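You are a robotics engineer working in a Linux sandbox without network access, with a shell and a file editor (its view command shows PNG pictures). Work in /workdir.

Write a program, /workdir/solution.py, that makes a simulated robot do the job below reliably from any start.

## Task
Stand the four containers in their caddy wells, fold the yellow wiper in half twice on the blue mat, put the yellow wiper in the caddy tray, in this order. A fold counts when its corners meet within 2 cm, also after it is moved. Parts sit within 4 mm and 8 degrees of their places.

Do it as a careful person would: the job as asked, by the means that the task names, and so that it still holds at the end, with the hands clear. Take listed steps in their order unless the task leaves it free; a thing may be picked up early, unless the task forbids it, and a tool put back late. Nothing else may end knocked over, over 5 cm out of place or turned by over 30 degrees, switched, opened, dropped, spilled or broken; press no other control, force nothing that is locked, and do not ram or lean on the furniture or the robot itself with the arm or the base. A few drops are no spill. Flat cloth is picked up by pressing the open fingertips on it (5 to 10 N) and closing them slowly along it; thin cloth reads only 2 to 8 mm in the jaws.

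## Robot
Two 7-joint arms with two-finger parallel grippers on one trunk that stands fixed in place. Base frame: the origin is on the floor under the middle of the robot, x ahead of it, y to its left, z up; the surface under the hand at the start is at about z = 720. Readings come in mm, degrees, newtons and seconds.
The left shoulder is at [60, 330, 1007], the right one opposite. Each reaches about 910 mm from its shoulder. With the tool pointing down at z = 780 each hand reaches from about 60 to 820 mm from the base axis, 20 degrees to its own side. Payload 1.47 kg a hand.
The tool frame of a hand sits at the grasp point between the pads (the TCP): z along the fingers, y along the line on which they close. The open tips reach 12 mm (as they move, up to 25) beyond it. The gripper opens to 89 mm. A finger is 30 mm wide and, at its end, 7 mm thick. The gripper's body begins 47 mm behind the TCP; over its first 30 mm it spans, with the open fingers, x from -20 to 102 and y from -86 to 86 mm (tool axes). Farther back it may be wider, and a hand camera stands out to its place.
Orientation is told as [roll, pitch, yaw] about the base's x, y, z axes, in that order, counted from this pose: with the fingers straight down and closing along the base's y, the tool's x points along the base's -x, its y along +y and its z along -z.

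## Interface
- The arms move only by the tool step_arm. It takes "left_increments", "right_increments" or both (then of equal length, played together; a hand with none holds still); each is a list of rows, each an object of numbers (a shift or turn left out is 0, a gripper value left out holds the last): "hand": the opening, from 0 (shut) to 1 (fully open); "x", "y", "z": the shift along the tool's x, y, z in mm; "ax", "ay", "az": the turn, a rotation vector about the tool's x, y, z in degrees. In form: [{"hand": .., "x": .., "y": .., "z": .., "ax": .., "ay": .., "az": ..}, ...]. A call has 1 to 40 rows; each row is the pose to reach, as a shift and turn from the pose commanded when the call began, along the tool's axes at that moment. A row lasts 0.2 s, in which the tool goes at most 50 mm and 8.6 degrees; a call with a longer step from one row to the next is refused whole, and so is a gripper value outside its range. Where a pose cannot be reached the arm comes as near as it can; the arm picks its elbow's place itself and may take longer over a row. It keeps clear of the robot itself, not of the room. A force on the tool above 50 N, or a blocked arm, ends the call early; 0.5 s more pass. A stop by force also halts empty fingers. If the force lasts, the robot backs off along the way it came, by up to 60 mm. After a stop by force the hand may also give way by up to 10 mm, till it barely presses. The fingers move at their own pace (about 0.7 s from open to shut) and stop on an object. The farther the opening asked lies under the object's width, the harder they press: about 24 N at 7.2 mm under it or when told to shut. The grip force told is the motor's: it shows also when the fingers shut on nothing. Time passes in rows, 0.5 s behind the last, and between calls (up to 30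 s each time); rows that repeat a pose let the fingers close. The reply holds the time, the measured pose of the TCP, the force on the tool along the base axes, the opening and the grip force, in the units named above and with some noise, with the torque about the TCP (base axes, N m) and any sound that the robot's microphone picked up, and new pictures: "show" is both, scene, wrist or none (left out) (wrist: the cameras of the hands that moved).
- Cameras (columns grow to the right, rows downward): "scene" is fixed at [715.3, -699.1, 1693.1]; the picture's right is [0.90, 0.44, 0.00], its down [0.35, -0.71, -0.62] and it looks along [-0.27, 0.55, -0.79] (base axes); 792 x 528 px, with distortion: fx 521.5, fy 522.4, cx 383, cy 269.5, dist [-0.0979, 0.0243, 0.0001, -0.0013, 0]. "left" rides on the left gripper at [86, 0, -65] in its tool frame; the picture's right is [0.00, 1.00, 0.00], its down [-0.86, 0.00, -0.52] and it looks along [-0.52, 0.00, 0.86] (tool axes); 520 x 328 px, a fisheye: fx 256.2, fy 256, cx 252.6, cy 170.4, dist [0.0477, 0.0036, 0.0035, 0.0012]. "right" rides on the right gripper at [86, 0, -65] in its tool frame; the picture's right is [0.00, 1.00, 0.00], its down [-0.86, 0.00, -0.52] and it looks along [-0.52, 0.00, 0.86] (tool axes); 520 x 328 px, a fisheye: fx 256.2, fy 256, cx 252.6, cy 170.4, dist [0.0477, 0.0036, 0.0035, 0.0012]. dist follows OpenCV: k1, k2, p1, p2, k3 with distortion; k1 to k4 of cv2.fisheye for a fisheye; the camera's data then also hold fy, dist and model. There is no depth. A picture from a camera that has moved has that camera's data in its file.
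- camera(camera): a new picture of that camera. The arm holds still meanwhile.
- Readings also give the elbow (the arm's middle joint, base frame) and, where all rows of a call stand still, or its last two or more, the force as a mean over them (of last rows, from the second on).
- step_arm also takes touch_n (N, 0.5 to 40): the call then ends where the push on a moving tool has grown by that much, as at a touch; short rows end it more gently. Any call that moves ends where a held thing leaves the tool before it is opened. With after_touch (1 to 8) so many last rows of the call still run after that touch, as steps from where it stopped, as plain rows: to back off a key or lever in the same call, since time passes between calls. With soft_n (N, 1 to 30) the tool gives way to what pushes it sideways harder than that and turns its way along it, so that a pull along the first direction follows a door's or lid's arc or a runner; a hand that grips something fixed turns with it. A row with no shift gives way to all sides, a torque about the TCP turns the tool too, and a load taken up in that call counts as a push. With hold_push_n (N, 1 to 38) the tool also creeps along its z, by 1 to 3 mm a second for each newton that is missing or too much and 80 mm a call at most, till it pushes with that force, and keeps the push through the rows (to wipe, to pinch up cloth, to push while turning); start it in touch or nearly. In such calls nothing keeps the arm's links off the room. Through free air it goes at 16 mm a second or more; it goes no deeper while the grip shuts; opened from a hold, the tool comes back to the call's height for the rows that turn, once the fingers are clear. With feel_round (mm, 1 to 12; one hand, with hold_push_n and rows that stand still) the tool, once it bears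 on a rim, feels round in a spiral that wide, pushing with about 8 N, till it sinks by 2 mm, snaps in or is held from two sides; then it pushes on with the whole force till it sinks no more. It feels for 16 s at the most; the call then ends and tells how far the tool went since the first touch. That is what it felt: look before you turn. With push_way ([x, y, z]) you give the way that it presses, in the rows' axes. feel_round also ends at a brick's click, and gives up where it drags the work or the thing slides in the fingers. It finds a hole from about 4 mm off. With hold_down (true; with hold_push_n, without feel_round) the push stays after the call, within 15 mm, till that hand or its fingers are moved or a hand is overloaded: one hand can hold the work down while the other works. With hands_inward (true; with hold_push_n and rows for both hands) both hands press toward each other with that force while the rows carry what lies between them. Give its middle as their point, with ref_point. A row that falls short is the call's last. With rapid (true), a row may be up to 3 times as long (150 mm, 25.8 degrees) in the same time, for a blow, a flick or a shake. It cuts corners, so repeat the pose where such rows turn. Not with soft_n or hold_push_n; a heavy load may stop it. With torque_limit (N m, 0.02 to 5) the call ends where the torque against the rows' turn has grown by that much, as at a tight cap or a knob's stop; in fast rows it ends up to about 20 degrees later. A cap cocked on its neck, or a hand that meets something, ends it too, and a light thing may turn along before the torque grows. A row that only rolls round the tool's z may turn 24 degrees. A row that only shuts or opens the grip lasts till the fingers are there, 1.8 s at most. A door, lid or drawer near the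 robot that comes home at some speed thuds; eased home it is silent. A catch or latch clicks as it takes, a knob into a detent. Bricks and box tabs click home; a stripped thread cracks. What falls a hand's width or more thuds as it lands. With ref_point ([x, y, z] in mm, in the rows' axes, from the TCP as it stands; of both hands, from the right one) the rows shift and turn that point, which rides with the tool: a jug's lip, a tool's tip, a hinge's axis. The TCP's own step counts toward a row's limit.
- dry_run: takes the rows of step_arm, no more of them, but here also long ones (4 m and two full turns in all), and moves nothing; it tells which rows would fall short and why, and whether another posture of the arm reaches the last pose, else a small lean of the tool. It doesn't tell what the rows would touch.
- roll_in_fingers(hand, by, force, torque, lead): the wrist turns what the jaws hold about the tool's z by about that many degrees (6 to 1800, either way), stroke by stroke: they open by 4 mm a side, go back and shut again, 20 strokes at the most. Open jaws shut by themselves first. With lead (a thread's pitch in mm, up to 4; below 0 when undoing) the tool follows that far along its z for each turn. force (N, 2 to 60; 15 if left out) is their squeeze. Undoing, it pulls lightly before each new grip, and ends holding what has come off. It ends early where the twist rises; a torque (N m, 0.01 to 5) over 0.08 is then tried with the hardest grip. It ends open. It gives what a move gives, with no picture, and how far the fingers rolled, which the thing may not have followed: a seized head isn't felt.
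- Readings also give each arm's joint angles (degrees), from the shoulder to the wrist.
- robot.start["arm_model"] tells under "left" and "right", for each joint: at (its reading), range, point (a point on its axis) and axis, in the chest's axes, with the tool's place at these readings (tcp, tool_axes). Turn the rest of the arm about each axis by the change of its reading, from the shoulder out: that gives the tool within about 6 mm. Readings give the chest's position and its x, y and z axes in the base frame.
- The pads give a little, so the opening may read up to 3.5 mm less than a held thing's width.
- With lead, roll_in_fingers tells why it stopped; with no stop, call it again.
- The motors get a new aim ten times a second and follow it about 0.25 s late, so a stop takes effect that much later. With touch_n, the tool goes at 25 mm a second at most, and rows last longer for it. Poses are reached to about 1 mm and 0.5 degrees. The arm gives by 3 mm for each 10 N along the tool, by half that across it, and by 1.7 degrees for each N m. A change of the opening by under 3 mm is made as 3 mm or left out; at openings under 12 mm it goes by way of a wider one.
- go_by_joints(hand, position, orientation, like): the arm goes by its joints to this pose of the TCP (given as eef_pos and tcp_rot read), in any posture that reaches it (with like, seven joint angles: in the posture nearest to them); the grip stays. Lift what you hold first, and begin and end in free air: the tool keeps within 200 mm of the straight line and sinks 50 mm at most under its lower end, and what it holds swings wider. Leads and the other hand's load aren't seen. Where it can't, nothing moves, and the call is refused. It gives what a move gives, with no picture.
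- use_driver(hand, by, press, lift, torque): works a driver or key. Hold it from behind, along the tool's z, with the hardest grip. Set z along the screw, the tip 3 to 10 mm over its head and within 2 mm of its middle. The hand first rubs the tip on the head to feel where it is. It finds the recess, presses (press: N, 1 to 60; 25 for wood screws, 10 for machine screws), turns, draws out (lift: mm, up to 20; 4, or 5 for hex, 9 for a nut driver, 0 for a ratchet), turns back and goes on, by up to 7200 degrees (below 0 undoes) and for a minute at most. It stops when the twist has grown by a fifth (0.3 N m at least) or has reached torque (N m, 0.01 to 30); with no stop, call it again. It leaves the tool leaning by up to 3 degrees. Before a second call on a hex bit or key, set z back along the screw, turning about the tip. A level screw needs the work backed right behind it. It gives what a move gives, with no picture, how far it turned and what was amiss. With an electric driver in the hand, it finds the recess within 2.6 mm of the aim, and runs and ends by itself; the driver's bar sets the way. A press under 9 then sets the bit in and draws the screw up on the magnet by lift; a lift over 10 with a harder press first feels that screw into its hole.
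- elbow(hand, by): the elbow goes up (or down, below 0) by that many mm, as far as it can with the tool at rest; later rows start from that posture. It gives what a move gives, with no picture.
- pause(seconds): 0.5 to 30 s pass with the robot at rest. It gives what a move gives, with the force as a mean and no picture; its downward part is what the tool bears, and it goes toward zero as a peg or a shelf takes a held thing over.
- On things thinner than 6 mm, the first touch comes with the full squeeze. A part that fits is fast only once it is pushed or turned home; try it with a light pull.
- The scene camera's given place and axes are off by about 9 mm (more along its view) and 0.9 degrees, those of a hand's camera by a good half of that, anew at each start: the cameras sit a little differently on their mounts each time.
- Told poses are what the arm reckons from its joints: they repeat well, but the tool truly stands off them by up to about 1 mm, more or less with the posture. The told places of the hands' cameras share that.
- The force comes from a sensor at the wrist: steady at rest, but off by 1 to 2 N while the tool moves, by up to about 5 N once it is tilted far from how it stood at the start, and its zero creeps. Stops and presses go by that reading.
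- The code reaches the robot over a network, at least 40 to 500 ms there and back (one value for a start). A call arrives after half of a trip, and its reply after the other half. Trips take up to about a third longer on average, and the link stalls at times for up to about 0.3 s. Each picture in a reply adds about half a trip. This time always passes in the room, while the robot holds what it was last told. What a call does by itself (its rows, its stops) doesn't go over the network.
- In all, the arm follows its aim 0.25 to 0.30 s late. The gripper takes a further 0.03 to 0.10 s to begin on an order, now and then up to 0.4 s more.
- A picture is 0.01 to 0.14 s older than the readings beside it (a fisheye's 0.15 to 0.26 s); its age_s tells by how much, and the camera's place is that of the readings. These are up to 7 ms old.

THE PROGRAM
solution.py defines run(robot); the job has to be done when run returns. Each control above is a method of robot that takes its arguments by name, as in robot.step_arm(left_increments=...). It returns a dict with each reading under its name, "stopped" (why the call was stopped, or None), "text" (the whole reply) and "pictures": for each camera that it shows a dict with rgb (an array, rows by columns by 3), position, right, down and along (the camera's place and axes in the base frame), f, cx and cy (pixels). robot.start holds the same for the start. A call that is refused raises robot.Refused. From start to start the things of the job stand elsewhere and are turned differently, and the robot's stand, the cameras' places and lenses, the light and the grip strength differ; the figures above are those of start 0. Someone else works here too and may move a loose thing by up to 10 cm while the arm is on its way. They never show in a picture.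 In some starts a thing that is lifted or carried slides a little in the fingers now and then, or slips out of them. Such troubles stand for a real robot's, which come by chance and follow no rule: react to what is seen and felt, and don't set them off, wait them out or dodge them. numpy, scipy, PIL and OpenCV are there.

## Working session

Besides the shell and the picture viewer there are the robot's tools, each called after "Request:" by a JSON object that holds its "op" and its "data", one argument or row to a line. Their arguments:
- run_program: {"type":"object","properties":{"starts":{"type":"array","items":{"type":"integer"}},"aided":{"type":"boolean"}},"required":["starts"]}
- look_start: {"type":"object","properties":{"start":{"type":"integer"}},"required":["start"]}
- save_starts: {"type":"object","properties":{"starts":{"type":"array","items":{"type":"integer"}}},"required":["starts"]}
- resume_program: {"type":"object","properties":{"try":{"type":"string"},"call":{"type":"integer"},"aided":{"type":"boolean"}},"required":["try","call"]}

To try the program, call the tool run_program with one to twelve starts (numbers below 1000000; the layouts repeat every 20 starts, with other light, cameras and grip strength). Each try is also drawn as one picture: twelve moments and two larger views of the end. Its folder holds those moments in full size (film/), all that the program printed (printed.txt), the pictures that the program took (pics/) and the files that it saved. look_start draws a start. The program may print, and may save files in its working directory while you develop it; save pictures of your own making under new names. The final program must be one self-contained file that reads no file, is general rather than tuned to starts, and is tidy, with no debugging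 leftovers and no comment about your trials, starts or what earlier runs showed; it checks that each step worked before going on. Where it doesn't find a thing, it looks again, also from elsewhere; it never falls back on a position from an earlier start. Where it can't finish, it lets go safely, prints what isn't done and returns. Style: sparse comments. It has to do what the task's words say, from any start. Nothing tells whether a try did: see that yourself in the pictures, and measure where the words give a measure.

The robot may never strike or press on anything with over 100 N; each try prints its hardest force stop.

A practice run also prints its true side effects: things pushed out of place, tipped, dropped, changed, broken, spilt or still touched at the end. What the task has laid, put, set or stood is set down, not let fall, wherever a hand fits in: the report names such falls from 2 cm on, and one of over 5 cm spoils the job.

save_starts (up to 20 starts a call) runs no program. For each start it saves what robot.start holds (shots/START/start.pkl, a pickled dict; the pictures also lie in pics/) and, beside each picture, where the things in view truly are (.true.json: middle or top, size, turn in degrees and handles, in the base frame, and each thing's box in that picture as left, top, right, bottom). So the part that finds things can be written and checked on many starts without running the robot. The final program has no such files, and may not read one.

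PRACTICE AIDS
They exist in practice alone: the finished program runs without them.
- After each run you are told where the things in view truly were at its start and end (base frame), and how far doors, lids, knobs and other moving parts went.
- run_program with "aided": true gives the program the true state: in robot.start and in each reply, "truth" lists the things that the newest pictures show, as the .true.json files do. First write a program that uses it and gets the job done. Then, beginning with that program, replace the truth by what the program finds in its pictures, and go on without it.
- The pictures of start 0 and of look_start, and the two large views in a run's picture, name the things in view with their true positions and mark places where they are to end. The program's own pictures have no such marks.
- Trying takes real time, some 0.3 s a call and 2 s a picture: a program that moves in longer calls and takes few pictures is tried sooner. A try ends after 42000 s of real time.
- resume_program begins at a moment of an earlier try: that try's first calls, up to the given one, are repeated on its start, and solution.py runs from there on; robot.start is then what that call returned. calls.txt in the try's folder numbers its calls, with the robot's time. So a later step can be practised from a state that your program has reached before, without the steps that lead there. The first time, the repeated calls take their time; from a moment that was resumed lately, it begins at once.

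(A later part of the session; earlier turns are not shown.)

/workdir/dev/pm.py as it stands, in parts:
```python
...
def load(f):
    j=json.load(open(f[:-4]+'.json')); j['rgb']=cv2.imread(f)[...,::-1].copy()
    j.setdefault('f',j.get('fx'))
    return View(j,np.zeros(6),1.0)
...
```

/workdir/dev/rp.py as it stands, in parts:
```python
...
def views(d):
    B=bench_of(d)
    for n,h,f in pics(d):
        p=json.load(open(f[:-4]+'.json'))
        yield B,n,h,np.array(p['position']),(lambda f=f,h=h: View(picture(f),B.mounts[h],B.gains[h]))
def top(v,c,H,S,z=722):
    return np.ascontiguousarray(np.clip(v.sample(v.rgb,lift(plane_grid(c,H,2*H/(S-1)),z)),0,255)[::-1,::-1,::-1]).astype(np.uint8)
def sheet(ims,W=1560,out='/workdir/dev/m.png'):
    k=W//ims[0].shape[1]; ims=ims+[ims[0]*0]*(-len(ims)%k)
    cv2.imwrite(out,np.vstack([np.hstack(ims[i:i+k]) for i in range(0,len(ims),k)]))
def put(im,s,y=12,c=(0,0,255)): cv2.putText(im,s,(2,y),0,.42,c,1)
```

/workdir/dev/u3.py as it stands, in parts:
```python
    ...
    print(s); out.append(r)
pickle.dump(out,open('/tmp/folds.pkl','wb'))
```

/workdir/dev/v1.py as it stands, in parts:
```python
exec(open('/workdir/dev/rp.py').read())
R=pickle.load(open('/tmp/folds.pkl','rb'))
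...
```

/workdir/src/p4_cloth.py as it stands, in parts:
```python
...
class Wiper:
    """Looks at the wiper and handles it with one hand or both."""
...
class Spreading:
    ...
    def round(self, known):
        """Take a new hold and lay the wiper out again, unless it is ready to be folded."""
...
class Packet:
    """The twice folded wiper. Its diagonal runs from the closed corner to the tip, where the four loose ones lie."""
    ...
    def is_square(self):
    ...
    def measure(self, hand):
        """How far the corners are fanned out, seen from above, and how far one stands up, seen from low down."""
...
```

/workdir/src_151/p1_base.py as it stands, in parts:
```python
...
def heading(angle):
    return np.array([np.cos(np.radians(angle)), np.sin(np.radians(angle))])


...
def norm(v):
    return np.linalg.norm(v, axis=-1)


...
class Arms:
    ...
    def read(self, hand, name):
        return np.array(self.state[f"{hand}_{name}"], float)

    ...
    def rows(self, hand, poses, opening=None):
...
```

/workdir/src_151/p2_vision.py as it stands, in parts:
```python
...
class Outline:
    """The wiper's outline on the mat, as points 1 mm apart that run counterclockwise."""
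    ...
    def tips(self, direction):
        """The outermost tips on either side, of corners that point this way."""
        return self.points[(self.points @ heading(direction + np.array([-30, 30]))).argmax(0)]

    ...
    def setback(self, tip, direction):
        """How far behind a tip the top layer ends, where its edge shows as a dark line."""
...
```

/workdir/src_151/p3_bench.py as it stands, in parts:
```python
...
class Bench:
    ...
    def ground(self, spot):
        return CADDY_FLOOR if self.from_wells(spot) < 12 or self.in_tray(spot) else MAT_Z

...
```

```bash
cd /workdir; cat > dev/v2.py <<'E'
exec(open('/workdir/dev/rp.py').read())
ims=[]
for d in sorted(sum((glob.glob('/workdir/runs/%s*'%r) for r in sys.argv[1:]),[])):
    V=list(views(d)); last=None
    for i,(B,n,h,pos,get) in enumerate(V):
        if not (pos[2]<812 and 880<V[i-1][3][2]<910): continue
        j=max(k for k in range(i) if V[k][3][2]>1050)
        W=Wiper(B); P=Packet(W); v=V[j][4](); c=V[i-1][3][:2]+[60,-60]
        W.look=lambda: Outline(v,c,W.near_edge,B.ground(c)+2); W.make_room=lambda *a:0; B.arms.rise=lambda *a:0
        P.is_square(); a,lo=V[i-1][4](),get(); it=iter([a,lo])
        B.look_from=lambda poses,rise: {h:next(it) for h in poses}
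        fan,curl=P.measure(h); g=B.ground(P.tip); T=Outline(a,P.tip,W.near_edge,g+1); t=T.tips(P.diagonal)
        print(d[-8:],n,h[0],'meas %4.1f fan %4.1f (spr %4.1f stag %4.1f back %2d) curl %4.1f diag %d'%(np.hypot(fan,curl),fan,norm(t[0]-t[1]),P.stagger,T.setback(P.tip,P.diagonal),curl,P.diagonal))
        im=top(a,P.tip-25*heading(P.diagonal),60,260,g+1); put(im,'%s %d %s %.0f'%(d[-3:],n,h[0],np.hypot(fan,curl)))
        if h=='right':
            im2=top(v,P.outline.middle,130,260,g+1); ims+=[last,im,im2]
        last=im
sheet(ims)
E
python3 dev/v2.py 151_
```

```text
start200 379 l meas 22.5 fan 21.8 (spr 21.8 stag  3.5 back  5) curl  5.5 diag 135
start200 486 l meas  inf fan  inf (spr 47.1 stag 15.0 back  0) curl  2.9 diag 136
start200 716 l meas 27.3 fan 25.9 (spr 25.8 stag  7.5 back  5) curl  8.6 diag 134
start201 260 l meas 11.4 fan  9.4 (spr 17.4 stag  7.5 back  8) curl  6.4 diag 134
start201 290 r meas 13.4 fan 11.3 (spr  2.9 stag  4.5 back 10) curl  7.1 diag 117
start202 1029 l meas 13.3 fan  9.8 (spr  9.7 stag  5.5 back  0) curl  9.0 diag 134
start202 1055 r meas 20.7 fan 16.0 (spr  1.9 stag 12.5 back 15) curl 13.1 diag 115
start202 2015 l meas 20.3 fan 19.2 (spr 18.0 stag  5.5 back  0) curl  6.7 diag 132
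start202 2173 l meas 17.7 fan 16.8 (spr 17.7 stag  7.0 back  4) curl  5.6 diag 131
start202 2199 r meas 19.2 fan 18.3 (spr  7.7 stag  3.5 back 15) curl  5.8 diag 122
start202 2437 l meas 14.3 fan 11.6 (spr 12.6 stag  4.5 back  0) curl  8.4 diag 132
start202 2464 r meas 33.3 fan 32.0 (spr 32.8 stag 16.5 back  0) curl  9.1 diag 121
start202 2574 l meas  inf fan  inf (spr 77.6 stag 19.5 back  4) curl 13.8 diag 134
start203 400 l meas 17.9 fan 15.5 (spr  2.8 stag  9.5 back 14) curl  9.0 diag 134
start203 619 l meas 21.1 fan 19.0 (spr 19.9 stag  8.5 back  0) curl  9.3 diag 135
start203 748 l meas 31.4 fan 25.3 (spr 22.7 stag  4.5 back  0) curl 18.6 diag 135
start203 892 l meas 22.8 fan 20.5 (spr 20.6 stag  9.5 back  0) curl  9.8 diag 134
start203 1194 l meas 13.6 fan  7.7 (spr  5.8 stag  4.5 back  0) curl 11.2 diag 134
start203 1204 l meas  9.0 fan  6.5 (spr  5.7 stag  4.5 back  0) curl  6.2 diag 134
start203 1232 r meas 11.4 fan  7.6 (spr  6.8 stag  6.0 back  0) curl  8.5 diag 122
start204 599 l meas 18.4 fan 17.5 (spr 19.0 stag  8.5 back  0) curl  5.6 diag 134
start204 627 r meas 16.2 fan 16.0 (spr  2.8 stag  4.0 back 15) curl  2.6 diag 123
start205 311 l meas 19.5 fan 18.6 (spr 18.4 stag  9.5 back  5) curl  5.7 diag 134
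start205 338 r meas 14.1 fan 13.4 (spr  2.8 stag  3.0 back 12) curl  4.2 diag 124
start208 574 r meas 17.5 fan 13.9 (spr  3.7 stag  4.5 back 12) curl 10.6 diag 120
start212 427 l meas 16.6 fan 14.1 (spr 15.1 stag  5.0 back  0) curl  8.7 diag 133
start212 453 r meas 20.5 fan 17.2 (spr 17.2 stag  9.5 back  0) curl 11.2 diag 115
start212 1167 l meas 17.2 fan 12.0 (spr  8.6 stag 12.0 back  0) curl 12.4 diag 132
start212 1177 l meas 15.7 fan 12.0 (spr  8.7 stag 12.0 back  0) curl 10.2 diag 132
start212 1204 r meas 18.4 fan 10.1 (spr 10.3 stag  8.5 back  0) curl 15.4 diag 118
start212 1684 l meas 29.9 fan 28.0 (spr 31.9 stag  8.0 back  5) curl 10.5 diag 136
start212 2608 l meas 23.4 fan 19.3 (spr 18.6 stag 12.0 back  0) curl 13.1 diag 136
start212 2724 l meas 24.0 fan 22.0 (spr  1.9 stag 22.0 back 13) curl  9.7 diag 135
start213 1002 l meas 10.4 fan  5.8 (spr  6.7 stag  4.5 back  0) curl  8.7 diag 135
start213 1028 r meas 11.4 fan  5.8 (spr  6.7 stag  5.5 back  0) curl  9.9 diag 113
start214 440 r meas 15.5 fan 13.3 (spr 14.2 stag  8.0 back  4) curl  8.1 diag 118
start217 395 l meas  7.2 fan  3.8 (spr  3.9 stag  2.5 back  0) curl  6.1 diag 135
start217 422 r meas 11.4 fan  7.3 (spr  7.6 stag  3.0 back  5) curl  8.8 diag 119
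start219 288 l meas 16.9 fan 16.0 (spr 15.2 stag  4.5 back  0) curl  5.6 diag 136
start219 317 r meas 22.7 fan 21.8 (spr 20.0 stag  4.5 back  0) curl  6.6 diag 114
start219 621 l meas  inf fan  inf (spr 36.0 stag 27.0 back 10) curl 14.8 diag 136
start219 733 l meas 23.5 fan 14.6 (spr 14.6 stag  4.5 back  0) curl 18.5 diag 135
start219 782 r meas 16.8 fan  5.0 (spr 12.2 stag  5.0 back  0) curl 16.1 diag 117
start219 980 l meas 15.4 fan  5.5 (spr  2.8 stag  5.5 back  0) curl 14.3 diag 135
start219 990 l meas 15.9 fan  6.5 (spr  1.9 stag  6.5 back  0) curl 14.5 diag 135
start219 1133 l meas 19.9 fan 17.7 (spr 17.2 stag  7.5 back  4) curl  9.3 diag 133
start219 1416 l meas 13.5 fan  6.9 (spr  5.9 stag  5.5 back  0) curl 11.6 diag 134
start219 1426 l meas 12.1 fan  6.6 (spr  5.7 stag  4.5 back  0) curl 10.1 diag 133
start219 1454 r meas 14.3 fan  8.3 (spr  5.7 stag  7.5 back  5) curl 11.7 diag 118Traceback (most recent call last):
  File "/workdir/dev/v2.py", line 18, in <module>
    sheet(ims)
    ~~~~~^^^^^
  File "<string>", line 32, in sheet
    return _nx.concatenate(arrs, 1, dtype=dtype, casting=casting)
           ~~~~~~~~~~~~~~~^^^^^^^^^^^^^^^^^^^^^^^^^^^^^^^^^^^^^^^
ValueError: all the input arrays must have same number of dimensions, but the array at index 0 has 3 dimension(s) and the array at index 3 has 1 dimension(s)
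```

View /workdir/dev/m.png

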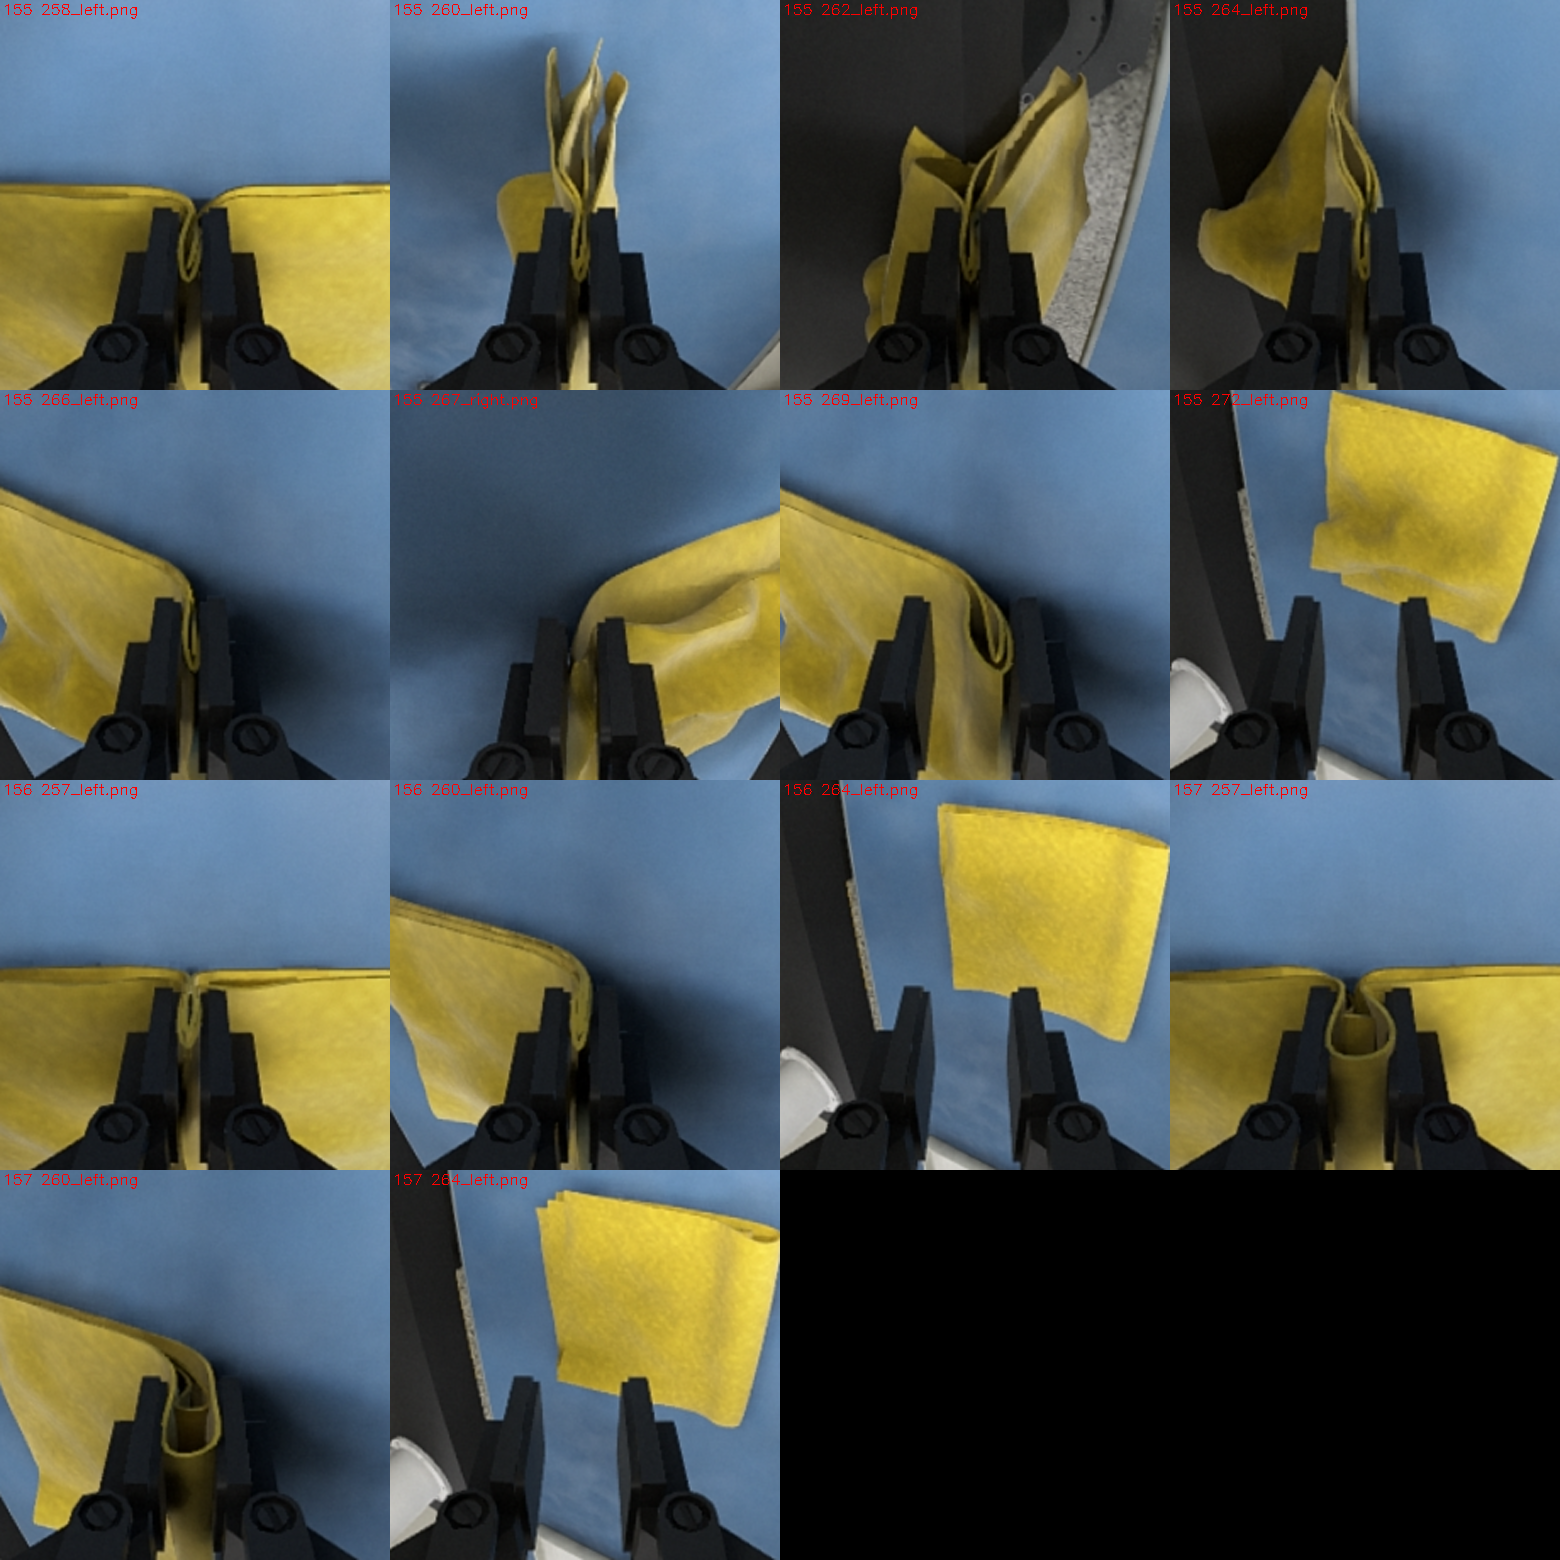

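```bash
cd /workdir; sed -i 's/last=None$/last=np.zeros((260,260,3),np.uint8)/' dev/v2.py; python3 dev/v2.py 151_ > /dev/null; python3 dev/u7.py 137 138 142 146 | cut -c1-125; ls runs/151_start205; ls runs/151_start208/pics | wc -l
```

```text
 5.8 142/46 v 62 l | meas  7.6 fan  6.5 (spr  2.8 stag  6.5 back  0) curl  3.9 | xy  4.2 along  4 lat  2 dz  4
 6.1 142/43 v 72 l | meas 10.4 fan  5.7 (spr  4.8 stag  4.5 back  0) curl  8.7 | xy  3.2 along  1 lat  2 dz  6
 6.2 142/46 v 67 r | meas  8.2 fan  6.7 (spr  6.8 stag  2.5 back  0) curl  4.7 | xy  5.4 along  2 lat  5 dz  5
 6.5 138/34 v 58 r | meas  6.2 fan  4.7 (spr  7.7 stag  3.0 back  0) curl  4.0 | xy  5.1 along  1 lat  4 dz  4
 6.8 137/22 v 54 l | meas  7.4 fan  5.5 (spr  2.9 stag  5.5 back  0) curl  4.9 | xy  5.4 along  2 lat  4 dz  6
 6.8 137/22 v 58 r | meas  7.2 fan  5.8 (spr  6.7 stag  5.5 back  0) curl  4.4 | xy  6.1 along  3 lat  5 dz  6
 6.8 137/24 v 72 r | meas  9.4 fan  6.7 (spr  6.5 stag  4.5 back  0) curl  6.6 | xy  6.1 along  3 lat  4 dz  5
 7.0 146/57 v124 l | meas  7.8 fan  4.5 (spr  3.7 stag  4.5 back  0) curl  6.4 | xy  6.1 along  3 lat  4 dz  6
 7.9 138/34 v 54 l | meas  5.8 fan  5.5 (spr  2.8 stag  5.5 back  0) curl  1.7 | xy  7.3 along  6 lat  6 dz  3
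 8.1 138/20 v 89 l | meas  8.0 fan  4.7 (spr  4.8 stag  4.5 back  0) curl  6.5 | xy  4.1 along  2 lat  3 dz  8
 9.1 146/59 v 64 l | meas 11.6 fan 10.4 (spr 11.3 stag  9.5 back  0) curl  5.3 | xy  8.9 along  5 lat  8 dz  7
10.1 138/20 v 93 r | meas 10.9 fan  5.5 (spr  5.7 stag  5.5 back  0) curl  9.4 | xy  5.0 along  2 lat  4 dz 10
10.7 146/57 v129 r | meas 10.0 fan  7.3 (spr  3.8 stag  2.5 back  5) curl  6.8 | xy  9.1 along  6 lat  8 dz  8
10.8 146/59 v 69 r | meas 11.3 fan  9.5 (spr  1.8 stag  9.5 back  4) curl  6.2 | xy  9.4 along  6 lat  8 dz  6
11.5 142/43 v 77 r | meas 12.9 fan  9.0 (spr  4.8 stag  9.0 back  0) curl  9.2 | xy  8.5 along  8 lat  5 dz  8
11.5 146/60 v 83 l | meas 12.0 fan  9.6 (spr  9.6 stag  6.5 back  0) curl  7.1 | xy  8.2 along  5 lat  7 dz 10
11.7 137/31 v 58 r | meas 13.3 fan  9.8 (spr  8.7 stag  3.5 back  5) curl  9.0 | xy 11.0 along  7 lat  8 dz  7
11.9 137/31 v 52 l | meas 14.4 fan  9.7 (spr 10.7 stag  2.5 back  4) curl 10.7 | xy 11.2 along  6 lat  9 dz  6
12.1 142/46 v 84 l | meas  9.4 fan  6.8 (spr  7.9 stag  4.5 back  0) curl  6.5 | xy 11.7 along  5 lat 10 dz  3
12.4 142/46 v 89 r | meas 16.9 fan 14.4 (spr 15.2 stag  6.5 back  0) curl  8.9 | xy 10.8 along  2 lat 10 dz  6
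12.4 142/47 v109 r | meas 14.4 fan 10.4 (spr  7.7 stag  4.0 back  7) curl 10.0 | xy 11.0 along  8 lat  9 dz 10
12.4 137/24 v 68 l | meas 14.8 fan 14.0 (spr 15.1 stag  7.5 back  4) curl  4.8 | xy 12.0 along  3 lat 12 dz  3
12.7 137/28 v 63 r | meas 14.5 fan 14.0 (spr 14.9 stag  4.0 back  4) curl  4.0 | xy 12.6 along  5 lat 12 dz  4
13.0 138/39 v 84 l | meas 13.7 fan 10.8 (spr 11.6 stag  4.0 back  0) curl  8.6 | xy  9.8 along  4 lat  9 dz 11
13.3 137/25 v 62 l | meas 15.0 fan 10.4 (spr 12.6 stag  4.5 back  6) curl 10.9 | xy 10.8 along  3 lat 10 dz 12
13.3 142/49 v 59 l | meas 16.6 fan 16.0 (spr 16.3 stag  7.5 back  4) curl  4.3 | xy 12.7 along  6 lat 12 dz  5
13.7 137/25 v 64 l | meas 13.9 fan  9.3 (spr 13.5 stag  4.5 back  4) curl 10.3 | xy 11.4 along  3 lat 11 dz 12
13.7 137/31 v 54 l | meas 17.6 fan 16.3 (spr 16.1 stag  2.5 back  4) curl  6.7 | xy 13.4 along  4 lat 12 dz  5
13.7 142/47 v104 l | meas 18.9 fan 16.6 (spr 16.0 stag  7.5 back  9) curl  8.9 | xy 12.8 along  3 lat 12 dz  9
13.8 146/57 v104 l | meas 18.5 fan 16.7 (spr 15.8 stag  9.5 back  4) curl  8.1 | xy 13.5 along  4 lat 13 dz  8
13.9 138/38 v131 r | meas 15.9 fan 14.2 (spr 14.9 stag  5.5 back  0) curl  7.0 | xy 13.6 along  4 lat 12 dz  6
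14.4 138/32 v 59 l | meas 13.4 fan 12.0 (spr  8.9 stag 12.0 back  0) curl  5.9 | xy 13.0 along 11 lat  7 dz  6
15.3 138/39 v 82 l | meas 16.4 fan 12.4 (spr 11.6 stag  4.0 back  0) curl 10.6 | xy 10.3 along  5 lat 10 dz 13
15.6 137/37 v 73 l | meas 19.8 fan 17.9 (spr 17.9 stag  4.5 back  5) curl  8.5 | xy 14.4 along  2 lat 14 dz  9
15.7 146/60 v 81 l | meas 14.3 fan  9.7 (spr  8.7 stag  6.5 back  0) curl 10.6 | xy  8.2 along  7 lat  7 dz 14
15.9 138/32 v 63 r | meas 14.7 fan 12.9 (spr  2.9 stag  5.0 back 11) curl  7.1 | xy 13.2 along  8 lat  9 dz 11
16.2 142/47 v 84 r | meas  9.1 fan  2.0 (spr  1.9 stag  2.0 back  0) curl  8.8 | xy 14.1 along 11 lat  8 dz  9
16.3 138/27 v 72 l | meas 15.2 fan  5.9 (spr  4.8 stag  5.5 back  0) curl 14.0 | xy  5.4 along  4 lat  4 dz 16
16.3 146/57 v 87 l | meas 17.4 fan 16.7 (spr 15.8 stag 13.5 back  4) curl  5.1 | xy 16.3 along  6 lat 16 dz  5
16.4 146/59 v 80 l | meas 17.7 fan 17.1 (spr 15.7 stag  7.5 back  4) curl  4.8 | xy 15.3 along  6 lat 14 dz  7
16.6 142/41 v 47 l | meas 18.4 fan 17.7 (spr 17.5 stag  8.5 back  5) curl  5.0 | xy 16.3 along  4 lat 16 dz  6
16.6 137/21 v 52 l | meas 17.7 fan 13.2 (spr 13.2 stag  9.0 back  0) curl 11.8 | xy 12.0 along  2 lat 12 dz 13
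16.6 137/21 v 54 l | meas 17.8 fan 13.6 (spr 13.0 stag  9.0 back  0) curl 11.6 | xy 12.0 along  2 lat 12 dz 13
16.7 137/25 v 60 l | meas 14.5 fan  7.9 (spr  8.7 stag  4.5 back  4) curl 12.2 | xy 10.6 along  4 lat 10 dz 15
17.0 146/57 v 92 r | meas 13.0 fan 11.4 (spr  1.9 stag  7.5 back 10) curl  6.1 | xy 16.5 along  8 lat 15 dz  8
17.1 137/21 v 50 l | meas 18.3 fan 13.0 (spr 13.0 stag  9.0 back  0) curl 12.9 | xy 11.4 along  3 lat 11 dz 14
17.3 138/27 v 70 l | meas 16.3 fan  6.7 (spr  5.8 stag  5.5 back  0) curl 14.9 | xy  6.1 along  5 lat  4 dz 17
17.3 142/47 v 79 l | meas 16.5 fan 15.5 (spr  2.8 stag 15.5 back  0) curl  5.7 | xy 16.3 along 13 lat  9 dz  6
17.5 138/27 v 76 r | meas 15.8 fan  6.0 (spr  4.7 stag  6.0 back  0) curl 14.6 | xy  7.6 along  7 lat  4 dz 16
17.5 142/41 v 52 r | meas 15.5 fan 14.4 (spr  2.8 stag  5.0 back 13) curl  5.8 | xy 17.3 along  7 lat 16 dz  6
17.7 146/56 v 80 l | meas 20.1 fan 19.5 (spr 19.0 stag  9.5 back  4) curl  4.7 | xy 17.1 along  6 lat 16 dz  8
17.8 138/39 v 63 l | meas 20.8 fan 19.4 (spr 18.5 stag  6.5 back  5) curl  7.4 | xy 16.4 along  3 lat 16 dz  7
18.1 138/30 v 77 l | meas 21.9 fan 19.7 (spr 19.3 stag 11.0 back 10) curl  9.5 | xy 18.0 along  7 lat 17 dz  8
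18.1 138/39 v 88 r | meas 16.2 fan 12.8 (spr  9.6 stag  6.5 back  7) curl 10.0 | xy 13.6 along 12 lat 10 dz 12
18.1 146/60 v 88 r | meas 12.0 fan  9.9 (spr  3.8 stag  0.0 back  8) curl  6.8 | xy 16.6 along 11 lat 14 dz 12
18.3 137/24 v 57 l | meas 20.1 fan 19.1 (spr 18.6 stag  6.0 back  4) curl  6.0 | xy 18.0 along  7 lat 17 dz  7
18.5 138/27 v 68 l | meas 16.0 fan  5.8 (spr  6.7 stag  5.5 back  0) curl 14.9 | xy  6.4 along  6 lat  4 dz 18
18.6 146/62 v 94 l | meas 22.9 fan 21.9 (spr 21.3 stag  4.5 back  5) curl  6.5 | xy 18.6 along  2 lat 18 dz  3
18.8 146/59 v 85 r | meas 19.1 fan 18.8 (spr  6.7 stag  3.5 back 14) curl  3.3 | xy 18.1 along  9 lat 16 dz  6
18.8 142/48 v 80 l | meas 20.9 fan 18.9 (spr 18.6 stag  9.0 back  4) curl  9.0 | xy 17.5 along  6 lat 16 dz 11
18.9 137/28 v 59 l | meas  7.2 fan  6.7 (spr  7.6 stag  4.5 back  0) curl  2.7 | xy 18.9 along  7 lat 18 dz  1
19.5 146/61 v 73 l | meas 27.1 fan 23.9 (spr 22.4 stag  9.5 back  5) curl 12.9 | xy 19.1 along  3 lat 19 dz 15
19.8 138/38 v127 l | meas 15.3 fan 13.9 (spr 13.7 stag  5.5 back  0) curl  6.4 | xy 19.7 along  7 lat 18 dz  7
20.1 138/26 v 55 l | meas 20.7 fan 12.7 (spr 12.8 stag  3.5 back  0) curl 16.4 | xy 18.4 along  6 lat 17 dz 17
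20.1 138/26 v 57 l | meas 20.3 fan 12.6 (spr 13.6 stag  3.5 back  0) curl 15.9 | xy 18.4 along  6 lat 17 dz 17
20.1 138/34 v 71 l | meas 24.0 fan 23.1 (spr 22.1 stag  7.5 back  0) curl  6.5 | xy 19.2 along  6 lat 18 dz  7
20.3 146/57 v109 r | meas 18.0 fan 16.4 (spr  2.8 stag  5.0 back 14) curl  7.3 | xy 19.1 along 11 lat 15 dz  8
21.7 138/20 v104 l | meas 23.5 fan 23.1 (spr 23.0 stag  7.5 back  6) curl  4.4 | xy 20.6 along  6 lat 19 dz  7
22.5 142/45 v 82 l | meas 22.9 fan 15.0 (spr 15.7 stag  5.0 back  0) curl 17.3 | xy 17.0 along  4 lat 17 dz 19
23.0 137/23 v 67 l | meas 29.5 fan 29.2 (spr 25.8 stag  9.0 back  0) curl  4.3 | xy 23.0 along  2 lat 22 dz  2
23.3 138/27 v 98 l | meas 26.6 fan 21.0 (spr 19.5 stag  6.5 back  4) curl 16.4 | xy 17.0 along  4 lat 16 dz 17
23.4 142/49 v 64 r | meas 20.3 fan 19.8 (spr  7.7 stag  3.0 back 16) curl  4.7 | xy 23.0 along 13 lat 18 dz  4
23.4 146/63 v 57 l | meas 20.1 fan  7.7 (spr  6.6 stag  7.5 back  0) curl 18.6 | xy 19.0 along  8 lat 17 dz 20
23.6 146/56 v 66 l | meas 25.7 fan 25.3 (spr 26.1 stag 12.0 back  0) curl  4.5 | xy 22.8 along  7 lat 22 dz  7
23.9 142/42 v 91 l | meas 27.2 fan 24.8 (spr 25.8 stag 10.5 back  0) curl 11.2 | xy 23.7 along  7 lat 22 dz 10
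25.1 137/28 v 78 l | meas 24.8 fan 22.1 (spr 23.3 stag  4.5 back  6) curl 11.2 | xy 21.6 along  6 lat 21 dz 14
26.0 137/22 v 72 l | meas 27.7 fan 25.9 (spr 26.1 stag  4.5 back  5) curl  9.8 | xy 25.8 along  6 lat 25 dz  9
26.4 146/58 v 59 l | meas 27.4 fan 21.8 (spr 21.0 stag  6.5 back  4) curl 16.6 | xy 21.0 along 14 lat 17 dz 23
27.7 138/36 v 55 l | meas 24.0 fan 20.2 (spr 21.3 stag 15.5 back  0) curl 13.0 | xy 27.6 along  9 lat 27 dz 17
29.2 138/26 v 53 l | meas 24.9 fan 13.9 (spr 13.8 stag  3.5 back  0) curl 20.7 | xy 19.2 along 11 lat 18 dz 25
30.5 142/51 v 60 l | meas 26.1 fan 24.7 (spr 31.1 stag  6.5 back  8) curl  8.4 | xy 30.5 along  3 lat 30 dz  9
30.8 146/59 v 53 l | meas 28.8 fan 28.2 (spr 29.2 stag  7.0 back  9) curl  5.5 | xy 30.8 along  6 lat 30 dz  5
30.8 146/62 v 76 l | meas 31.8 fan 30.8 (spr 31.1 stag 14.5 back  5) curl  8.1 | xy 30.0 along  7 lat 29 dz  9
31.3 142/51 v 72 l | meas 28.6 fan 24.0 (spr 25.1 stag  5.5 back  4) curl 15.6 | xy 24.0 along 11 lat 21 dz 20
34.0 137/33 v 66 l | meas  inf fan  inf (spr 32.8 stag 11.5 back  5) curl  6.2 | xy 33.3 along  6 lat 33 dz  8
43.8 142/41 v 81 l | meas  inf fan  inf (spr  8.8 stag  2.5 back 19) curl 24.2 | xy 31.9 along 31 lat 12 dz 32
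44.6 138/33 v 78 l | meas  inf fan  inf (spr 41.0 stag 10.5 back  7) curl 12.6 | xy 39.8 along  4 lat 39 dz 20
44.7 138/34 v 89 r | meas  inf fan  inf (spr  3.7 stag  5.0 back  0) curl 10.5 | xy 44.6 along 34 lat 28 dz  9
67.1 138/34 v 85 l | meas  inf fan  inf (spr  6.7 stag  6.0 back  0) curl  4.5 | xy 67.1 along 58 lat 34 dz  4
67.1 138/34 v 83 l | meas  inf fan  inf (spr  5.9 stag  6.0 back  0) curl  7.1 | xy 67.1 along 58 lat 34 dz  6
bench.pkl
calls.txt
film
film.png
pics
printed.txt
solution.py
166
```

View /workdir/dev/m.png

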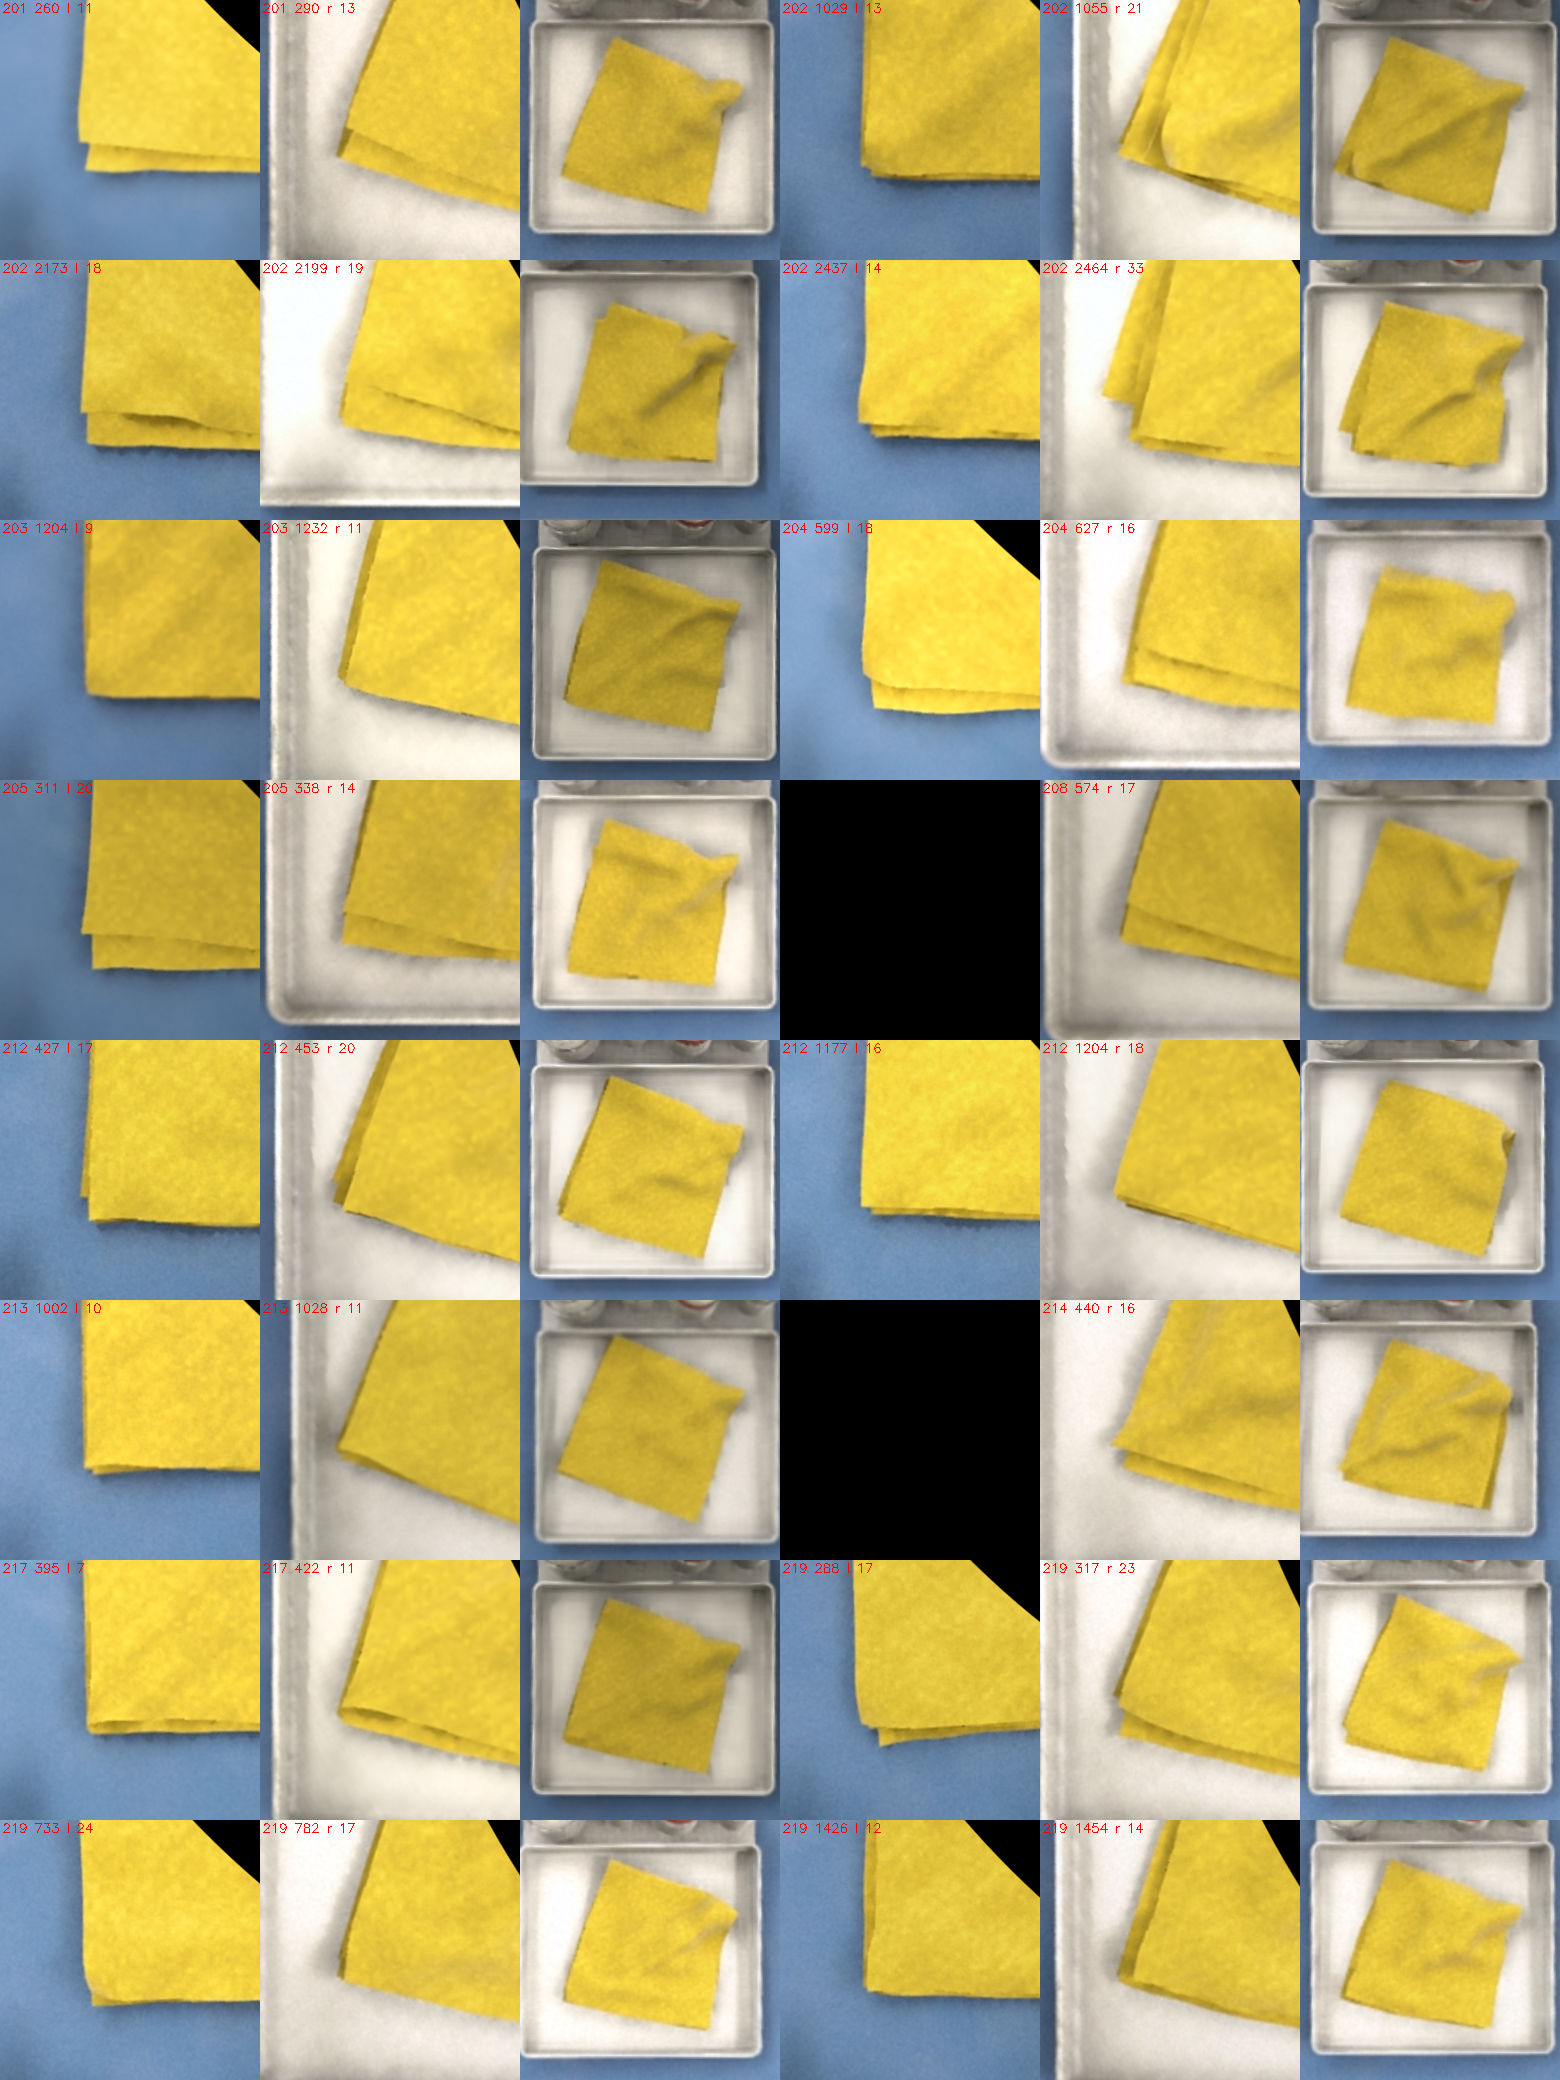

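```bash
cd /workdir; python3 dev/u3.py 137 138 142 146 >/dev/null; cat > dev/v3.py <<'E'
exec(open('/workdir/dev/rp.py').read())
R=pickle.load(open('/tmp/folds.pkl','rb')); rows=[]; X=[];Y=[]
for r in R:
    if 'Lpacket' not in r or 'pinched' not in r: continue
    L=r['Lpacket']; P=r['pinched'][r['o']][:,:2]; S=r['S']; C=r['packet']
    g=norm(C[:,None]-C).max(); gt=norm(r['tray'][:,None]-r['tray']).max() if 'tray' in r else -1
    kf,kn=(S[0]-S[1])[0],(S[3]-S[2])[0]
    f=lambda a:str(np.round(a).astype(int).tolist()).replace(' ','')
    rows.append(((kf+kn)/2,'%s m%d k %3d %3d c %3d | %-9s pin %3d %3d c%3d | x %-16s y %-16s z %-14s %2d %2d'%(r['d'][-11:].replace('_start','/'),r['o'][0]%2,kf,kn,S[1,0]+S[2,0],[w for w in r['w'] if ',' in w][-1],P[0,0]-P[1,0],P[3,0]-P[2,0],P[1,0]+P[2,0],f(L[:,0]),f(L[:,1]),f(L[:,2]),g,gt)))
for _,s in sorted(rows): print(s)
E
python3 dev/v3.py
```

```text
146/63 m1 k  -7  -4 c   3 | 7.1,5.7   pin  -9  -3 c  6 | x [14,-4,0,3]      y [8,1,0,2]        z [1,3,12,21]    23 -1
138/34 m1 k  -7  -3 c   1 | 5.3,6.0   pin -11  -4 c  4 | x [17,0,0,4]       y [9,1,0,-1]       z [2,2,8,9]      20 -1
142/42 m1 k  -5  -2 c   1 | 4.4,6.4   pin -11  -4 c  2 | x [21,3,0,3]       y [11,2,0,4]       z [7,1,4,11]     23 -1
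137/22 m1 k  -6   1 c  -6 | 11.9,3.6  pin -14  -2 c  2 | x [73,27,0,54]     y [67,12,0,73]     z [1,1,5,4]      99 -1
142/45 m1 k  -5   1 c   0 | 5.3,4.1   pin  -9  19 c -1 | x [12,0,0,10]      y [12,5,0,11]      z [1,1,6,20]     22 -1
146/59 m1 k  -3   0 c   2 | 4.8,5.5   pin  -3  -1 c -6 | x [7,4,0,2]        y [3,8,0,0]        z [1,6,6,8]       9 10
142/46 m1 k  -3   0 c   1 | 5.2,3.5   pin  -3   0 c  9 | x [4,1,0,1]        y [0,0,0,3]        z [1,2,4,5]       5  6
138/34 m1 k  -4   1 c   0 | 4.8,3.6   pin  -5   1 c 11 | x [7,3,0,0]        y [2,-1,0,4]       z [1,1,2,4]       7  6
137/28 m1 k  -4   1 c  -1 | 6.0,3.6   pin  -6   1 c  4 | x [17,1,0,3]       y [6,-5,0,2]       z [1,1,1,2]      18 12
146/62 m1 k  -3   2 c  -7 | 4.8,4.0   pin  -3   3 c-17 | x [24,9,0,-2]      y [15,11,0,0]      z [3,1,3,10]     30 -1
137/22 m1 k  -2   1 c  -3 | 4.0,4.0   pin  -1   1 c -6 | x [20,19,0,14]     y [16,16,0,18]     z [4,5,1,10]     25 -1
138/20 m1 k  -2   1 c   0 | 6.4,4.1   pin  -3   1 c  5 | x [3,2,0,4]        y [0,2,0,1]        z [1,2,4,9]       8 10
142/46 m1 k  -3   2 c   0 | 6.0,3.5   pin  -6   6 c -2 | x [11,1,0,4]       y [4,1,0,5]        z [1,3,4,4]      12 12
138/20 m1 k   0   0 c  -1 | 6.0,4.3   pin  -3  11 c -4 | x [11,4,0,12]      y [18,12,0,11]     z [1,2,8,5]      21 -1
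142/47 m1 k  -1   0 c   0 | 4.8,3.5   pin   0   3 c -2 | x [4,4,0,1]        y [-14,-14,0,2]    z [1,3,1,7]      17 16
138/38 m1 k  -2   2 c   1 | 5.6,4.0   pin  -6   2 c  2 | x [9,-9,0,0]       y [1,-7,0,0]       z [3,1,2,8]      19 13
142/51 m1 k  -1   1 c  -2 | 5.2,6.0   pin  -1   2 c -4 | x [23,23,0,16]     y [18,20,0,16]     z [1,2,1,10]     30 -1
137/22 m1 k  -2   2 c  -3 | 5.6,4.3   pin  -3   1 c  2 | x [5,2,0,2]        y [2,2,0,1]        z [1,3,4,7]       6  6
146/60 m1 k  -2   3 c  -2 | 6.7,4.5   pin  -2   8 c  8 | x [2,1,0,6]        y [8,6,0,2]        z [1,2,7,15]     15 18
142/43 m1 k   0   1 c   1 | 5.6,4.1   pin  -1   1 c  0 | x [2,1,0,3]        y [1,1,0,1]        z [1,2,6,7]       6 11
138/27 m1 k  -2   2 c   0 | 5.7,4.0   pin  -4   3 c  1 | x [5,2,0,6]        y [2,3,0,-2]       z [1,2,4,19]     18 17
146/59 m1 k  -2   3 c  -1 | 4.0,4.8   pin  -2   2 c -7 | x [26,24,0,20]     y [17,18,0,17]     z [1,5,1,6]      30 -1
138/32 m1 k   0   1 c  -3 | 4.8,4.0   pin   0  11 c  2 | x [7,6,0,5]        y [-10,-7,0,3]     z [1,2,3,7]      14 15
146/57 m1 k   0   1 c   0 | 7.1,5.4   pin  -1   2 c  6 | x [3,1,0,6]        y [-1,0,0,1]       z [1,4,6,7]       7 10
146/61 m1 k   0   1 c   0 | 3.9,4.4   pin   0   7 c 10 | x [2,4,0,14]       y [6,5,0,13]       z [1,9,16,12]    19 -1
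138/34 m1 k   0   1 c  -4 | 7.9,8.4   pin  -5   1 c -3 | x [65,8,0,3]       y [-17,-3,0,4]     z [5,1,7,7]      67 44
138/36 m1 k  -1   4 c   0 | 4.8,3.7   pin -13   5 c  5 | x [19,2,0,7]       y [20,13,0,5]      z [3,1,5,18]     27 -1
137/31 m0 k  -2   6 c  -4 | 4.4,4.4   pin  -4  10 c  5 | x [4,2,0,11]       y [4,0,0,2]        z [1,2,3,7]      11 11
138/26 m1 k  -1   5 c   0 | 4.1,4.1   pin -12   4 c  3 | x [10,-7,0,8]      y [0,-9,0,-8]      z [1,1,5,26]     29 -1
137/23 m1 k   0   4 c  -1 | 9.5,3.6   pin   1   8 c  0 | x [10,11,0,18]     y [10,9,0,14]      z [1,3,1,1]      23 -1
138/33 m1 k  -1   7 c   1 | 5.7,3.6   pin   0   8 c  3 | x [28,28,0,31]     y [27,28,0,24]     z [3,5,1,21]     44 -1
142/41 m0 k   2   4 c  -4 | 5.0,4.0   pin   3  17 c  4 | x [5,2,0,14]       y [-1,-4,0,7]      z [1,4,6,7]      16 17
137/25 m0 k   3   3 c  -3 | 10.9,5.8  pin   1   6 c  9 | x [17,-5,0,30]     y [1,-6,0,28]      z [1,1,1,1]      48 -1
138/39 m0 k   2   6 c  -4 | 8.0,3.8   pin   2   8 c -2 | x [9,4,0,13]       y [4,2,0,10]       z [2,2,2,9]      17 -1
142/47 m0 k   4   4 c  -4 | 5.2,5.2   pin   3   7 c  4 | x [3,1,0,11]       y [3,-2,0,6]       z [1,2,10,7]     13 12
142/48 m0 k   4   4 c  -5 | 5.2,4.4   pin   4  17 c  3 | x [5,4,0,16]       y [1,-1,0,7]       z [1,3,5,12]     18 -1
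146/56 m0 k   2   7 c  -5 | 3.8,4.8   pin   0   8 c -3 | x [18,17,0,11]     y [14,9,0,1]       z [1,2,7,8]      23 -1
138/30 m0 k   4   5 c  -1 | 10.9,6.7  pin   1   9 c  4 | x [19,6,0,28]      y [1,-12,0,19]     z [1,1,1,1]      38 -1
137/37 m0 k   4   5 c  -4 | 5.3,3.6   pin   0  11 c  3 | x [5,2,0,12]       y [4,2,0,8]        z [1,5,10,4]     15 -1
146/57 m0 k   3   6 c  -5 | 8.2,5.4   pin   4   9 c  0 | x [4,2,0,13]       y [-5,-7,0,5]      z [1,5,5,6]      16 16
146/62 m0 k   4   5 c  -8 | 6.4,3.5   pin   2   6 c -3 | x [15,14,0,14]     y [11,10,0,11]     z [5,6,5,8]      18 -1
137/24 m0 k   4   5 c  -5 | 7.7,6.1   pin   4   7 c -1 | x [3,1,0,10]       y [1,-3,0,5]       z [2,2,4,5]      12  6
138/39 m0 k   5   5 c  -3 | 8.4,6.6   pin   5   6 c  3 | x [1,1,0,9]        y [5,2,0,5]        z [1,3,13,14]    15 18
137/21 m0 k   4   6 c  -5 | 6.0,3.9   pin   5  12 c  2 | x [1,1,0,10]       y [1,-2,0,5]       z [1,3,5,15]     17 -1
146/59 m0 k   3   7 c  -4 | 5.2,5.2   pin   2  11 c  2 | x [4,1,0,14]       y [-2,-4,0,4]      z [1,2,3,8]      16 18
138/27 m0 k   3   8 c  -5 | 8.4,3.6   pin   3  11 c -1 | x [9,4,0,15]       y [6,2,0,8]        z [1,1,2,18]     23 -1
146/56 m0 k   4   7 c  -8 | 8.3,4.8   pin   4  12 c -5 | x [6,2,0,16]       y [2,-3,0,7]       z [1,3,5,9]      17 -1
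137/24 m0 k   4   7 c  -5 | 7.7,7.0   pin   3   9 c  0 | x [8,4,0,14]       y [-3,-6,0,9]      z [1,2,8,5]      18 -1
142/49 m0 k   7   4 c  -8 | 5.0,4.0   pin   6  10 c  1 | x [5,3,0,12]       y [-2,-6,0,3]      z [1,2,5,6]      13 23
137/28 m0 k   6   5 c  -7 | 4.3,3.6   pin   6  10 c -3 | x [18,18,0,19]     y [11,9,0,9]       z [1,3,2,15]     25 -1
137/25 m0 k   6   7 c  -5 | 7.0,3.5   pin   5   7 c  0 | x [2,0,0,8]        y [7,5,0,7]        z [1,5,16,10]    16 -1
142/41 m0 k  -2  18 c  -1 | 5.0,4.3   pin  -1  20 c  3 | x [4,2,0,29]       y [2,5,0,-12]      z [5,7,8,37]     43 -1
146/57 m0 k   7   9 c  -9 | 5.1,3.7   pin   4  12 c -3 | x [5,3,0,12]       y [0,-4,0,6]       z [1,6,9,9]      13 20
138/30 m0 k   6   9 c  -5 | 4.5,5.6   pin   5  13 c -3 | x [4,0,0,15]       y [-2,-5,0,5]      z [1,3,9,4]      18 -1
142/51 m0 k   8  12 c -12 | 6.5,3.6   pin   5  15 c -5 | x [19,20,0,23]     y [11,7,0,7]       z [2,5,1,21]     31 -1
142/44 m0 k  10  11 c  -9 | 10.8,11.2 pin   4   8 c  1 | x [34,7,0,55]      y [10,-24,0,35]    z [1,1,3,1]      75 -1
137/33 m0 k  10  11 c  -9 | 10.7,4.0  pin   7   9 c  3 | x [11,3,0,25]      y [11,-6,0,19]     z [1,2,3,9]      34 -1
146/58 m0 k   8  17 c -10 | 7.2,4.2   pin   6  19 c -8 | x [15,14,0,21]     y [10,6,0,0]       z [1,3,8,24]     26 -1
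```

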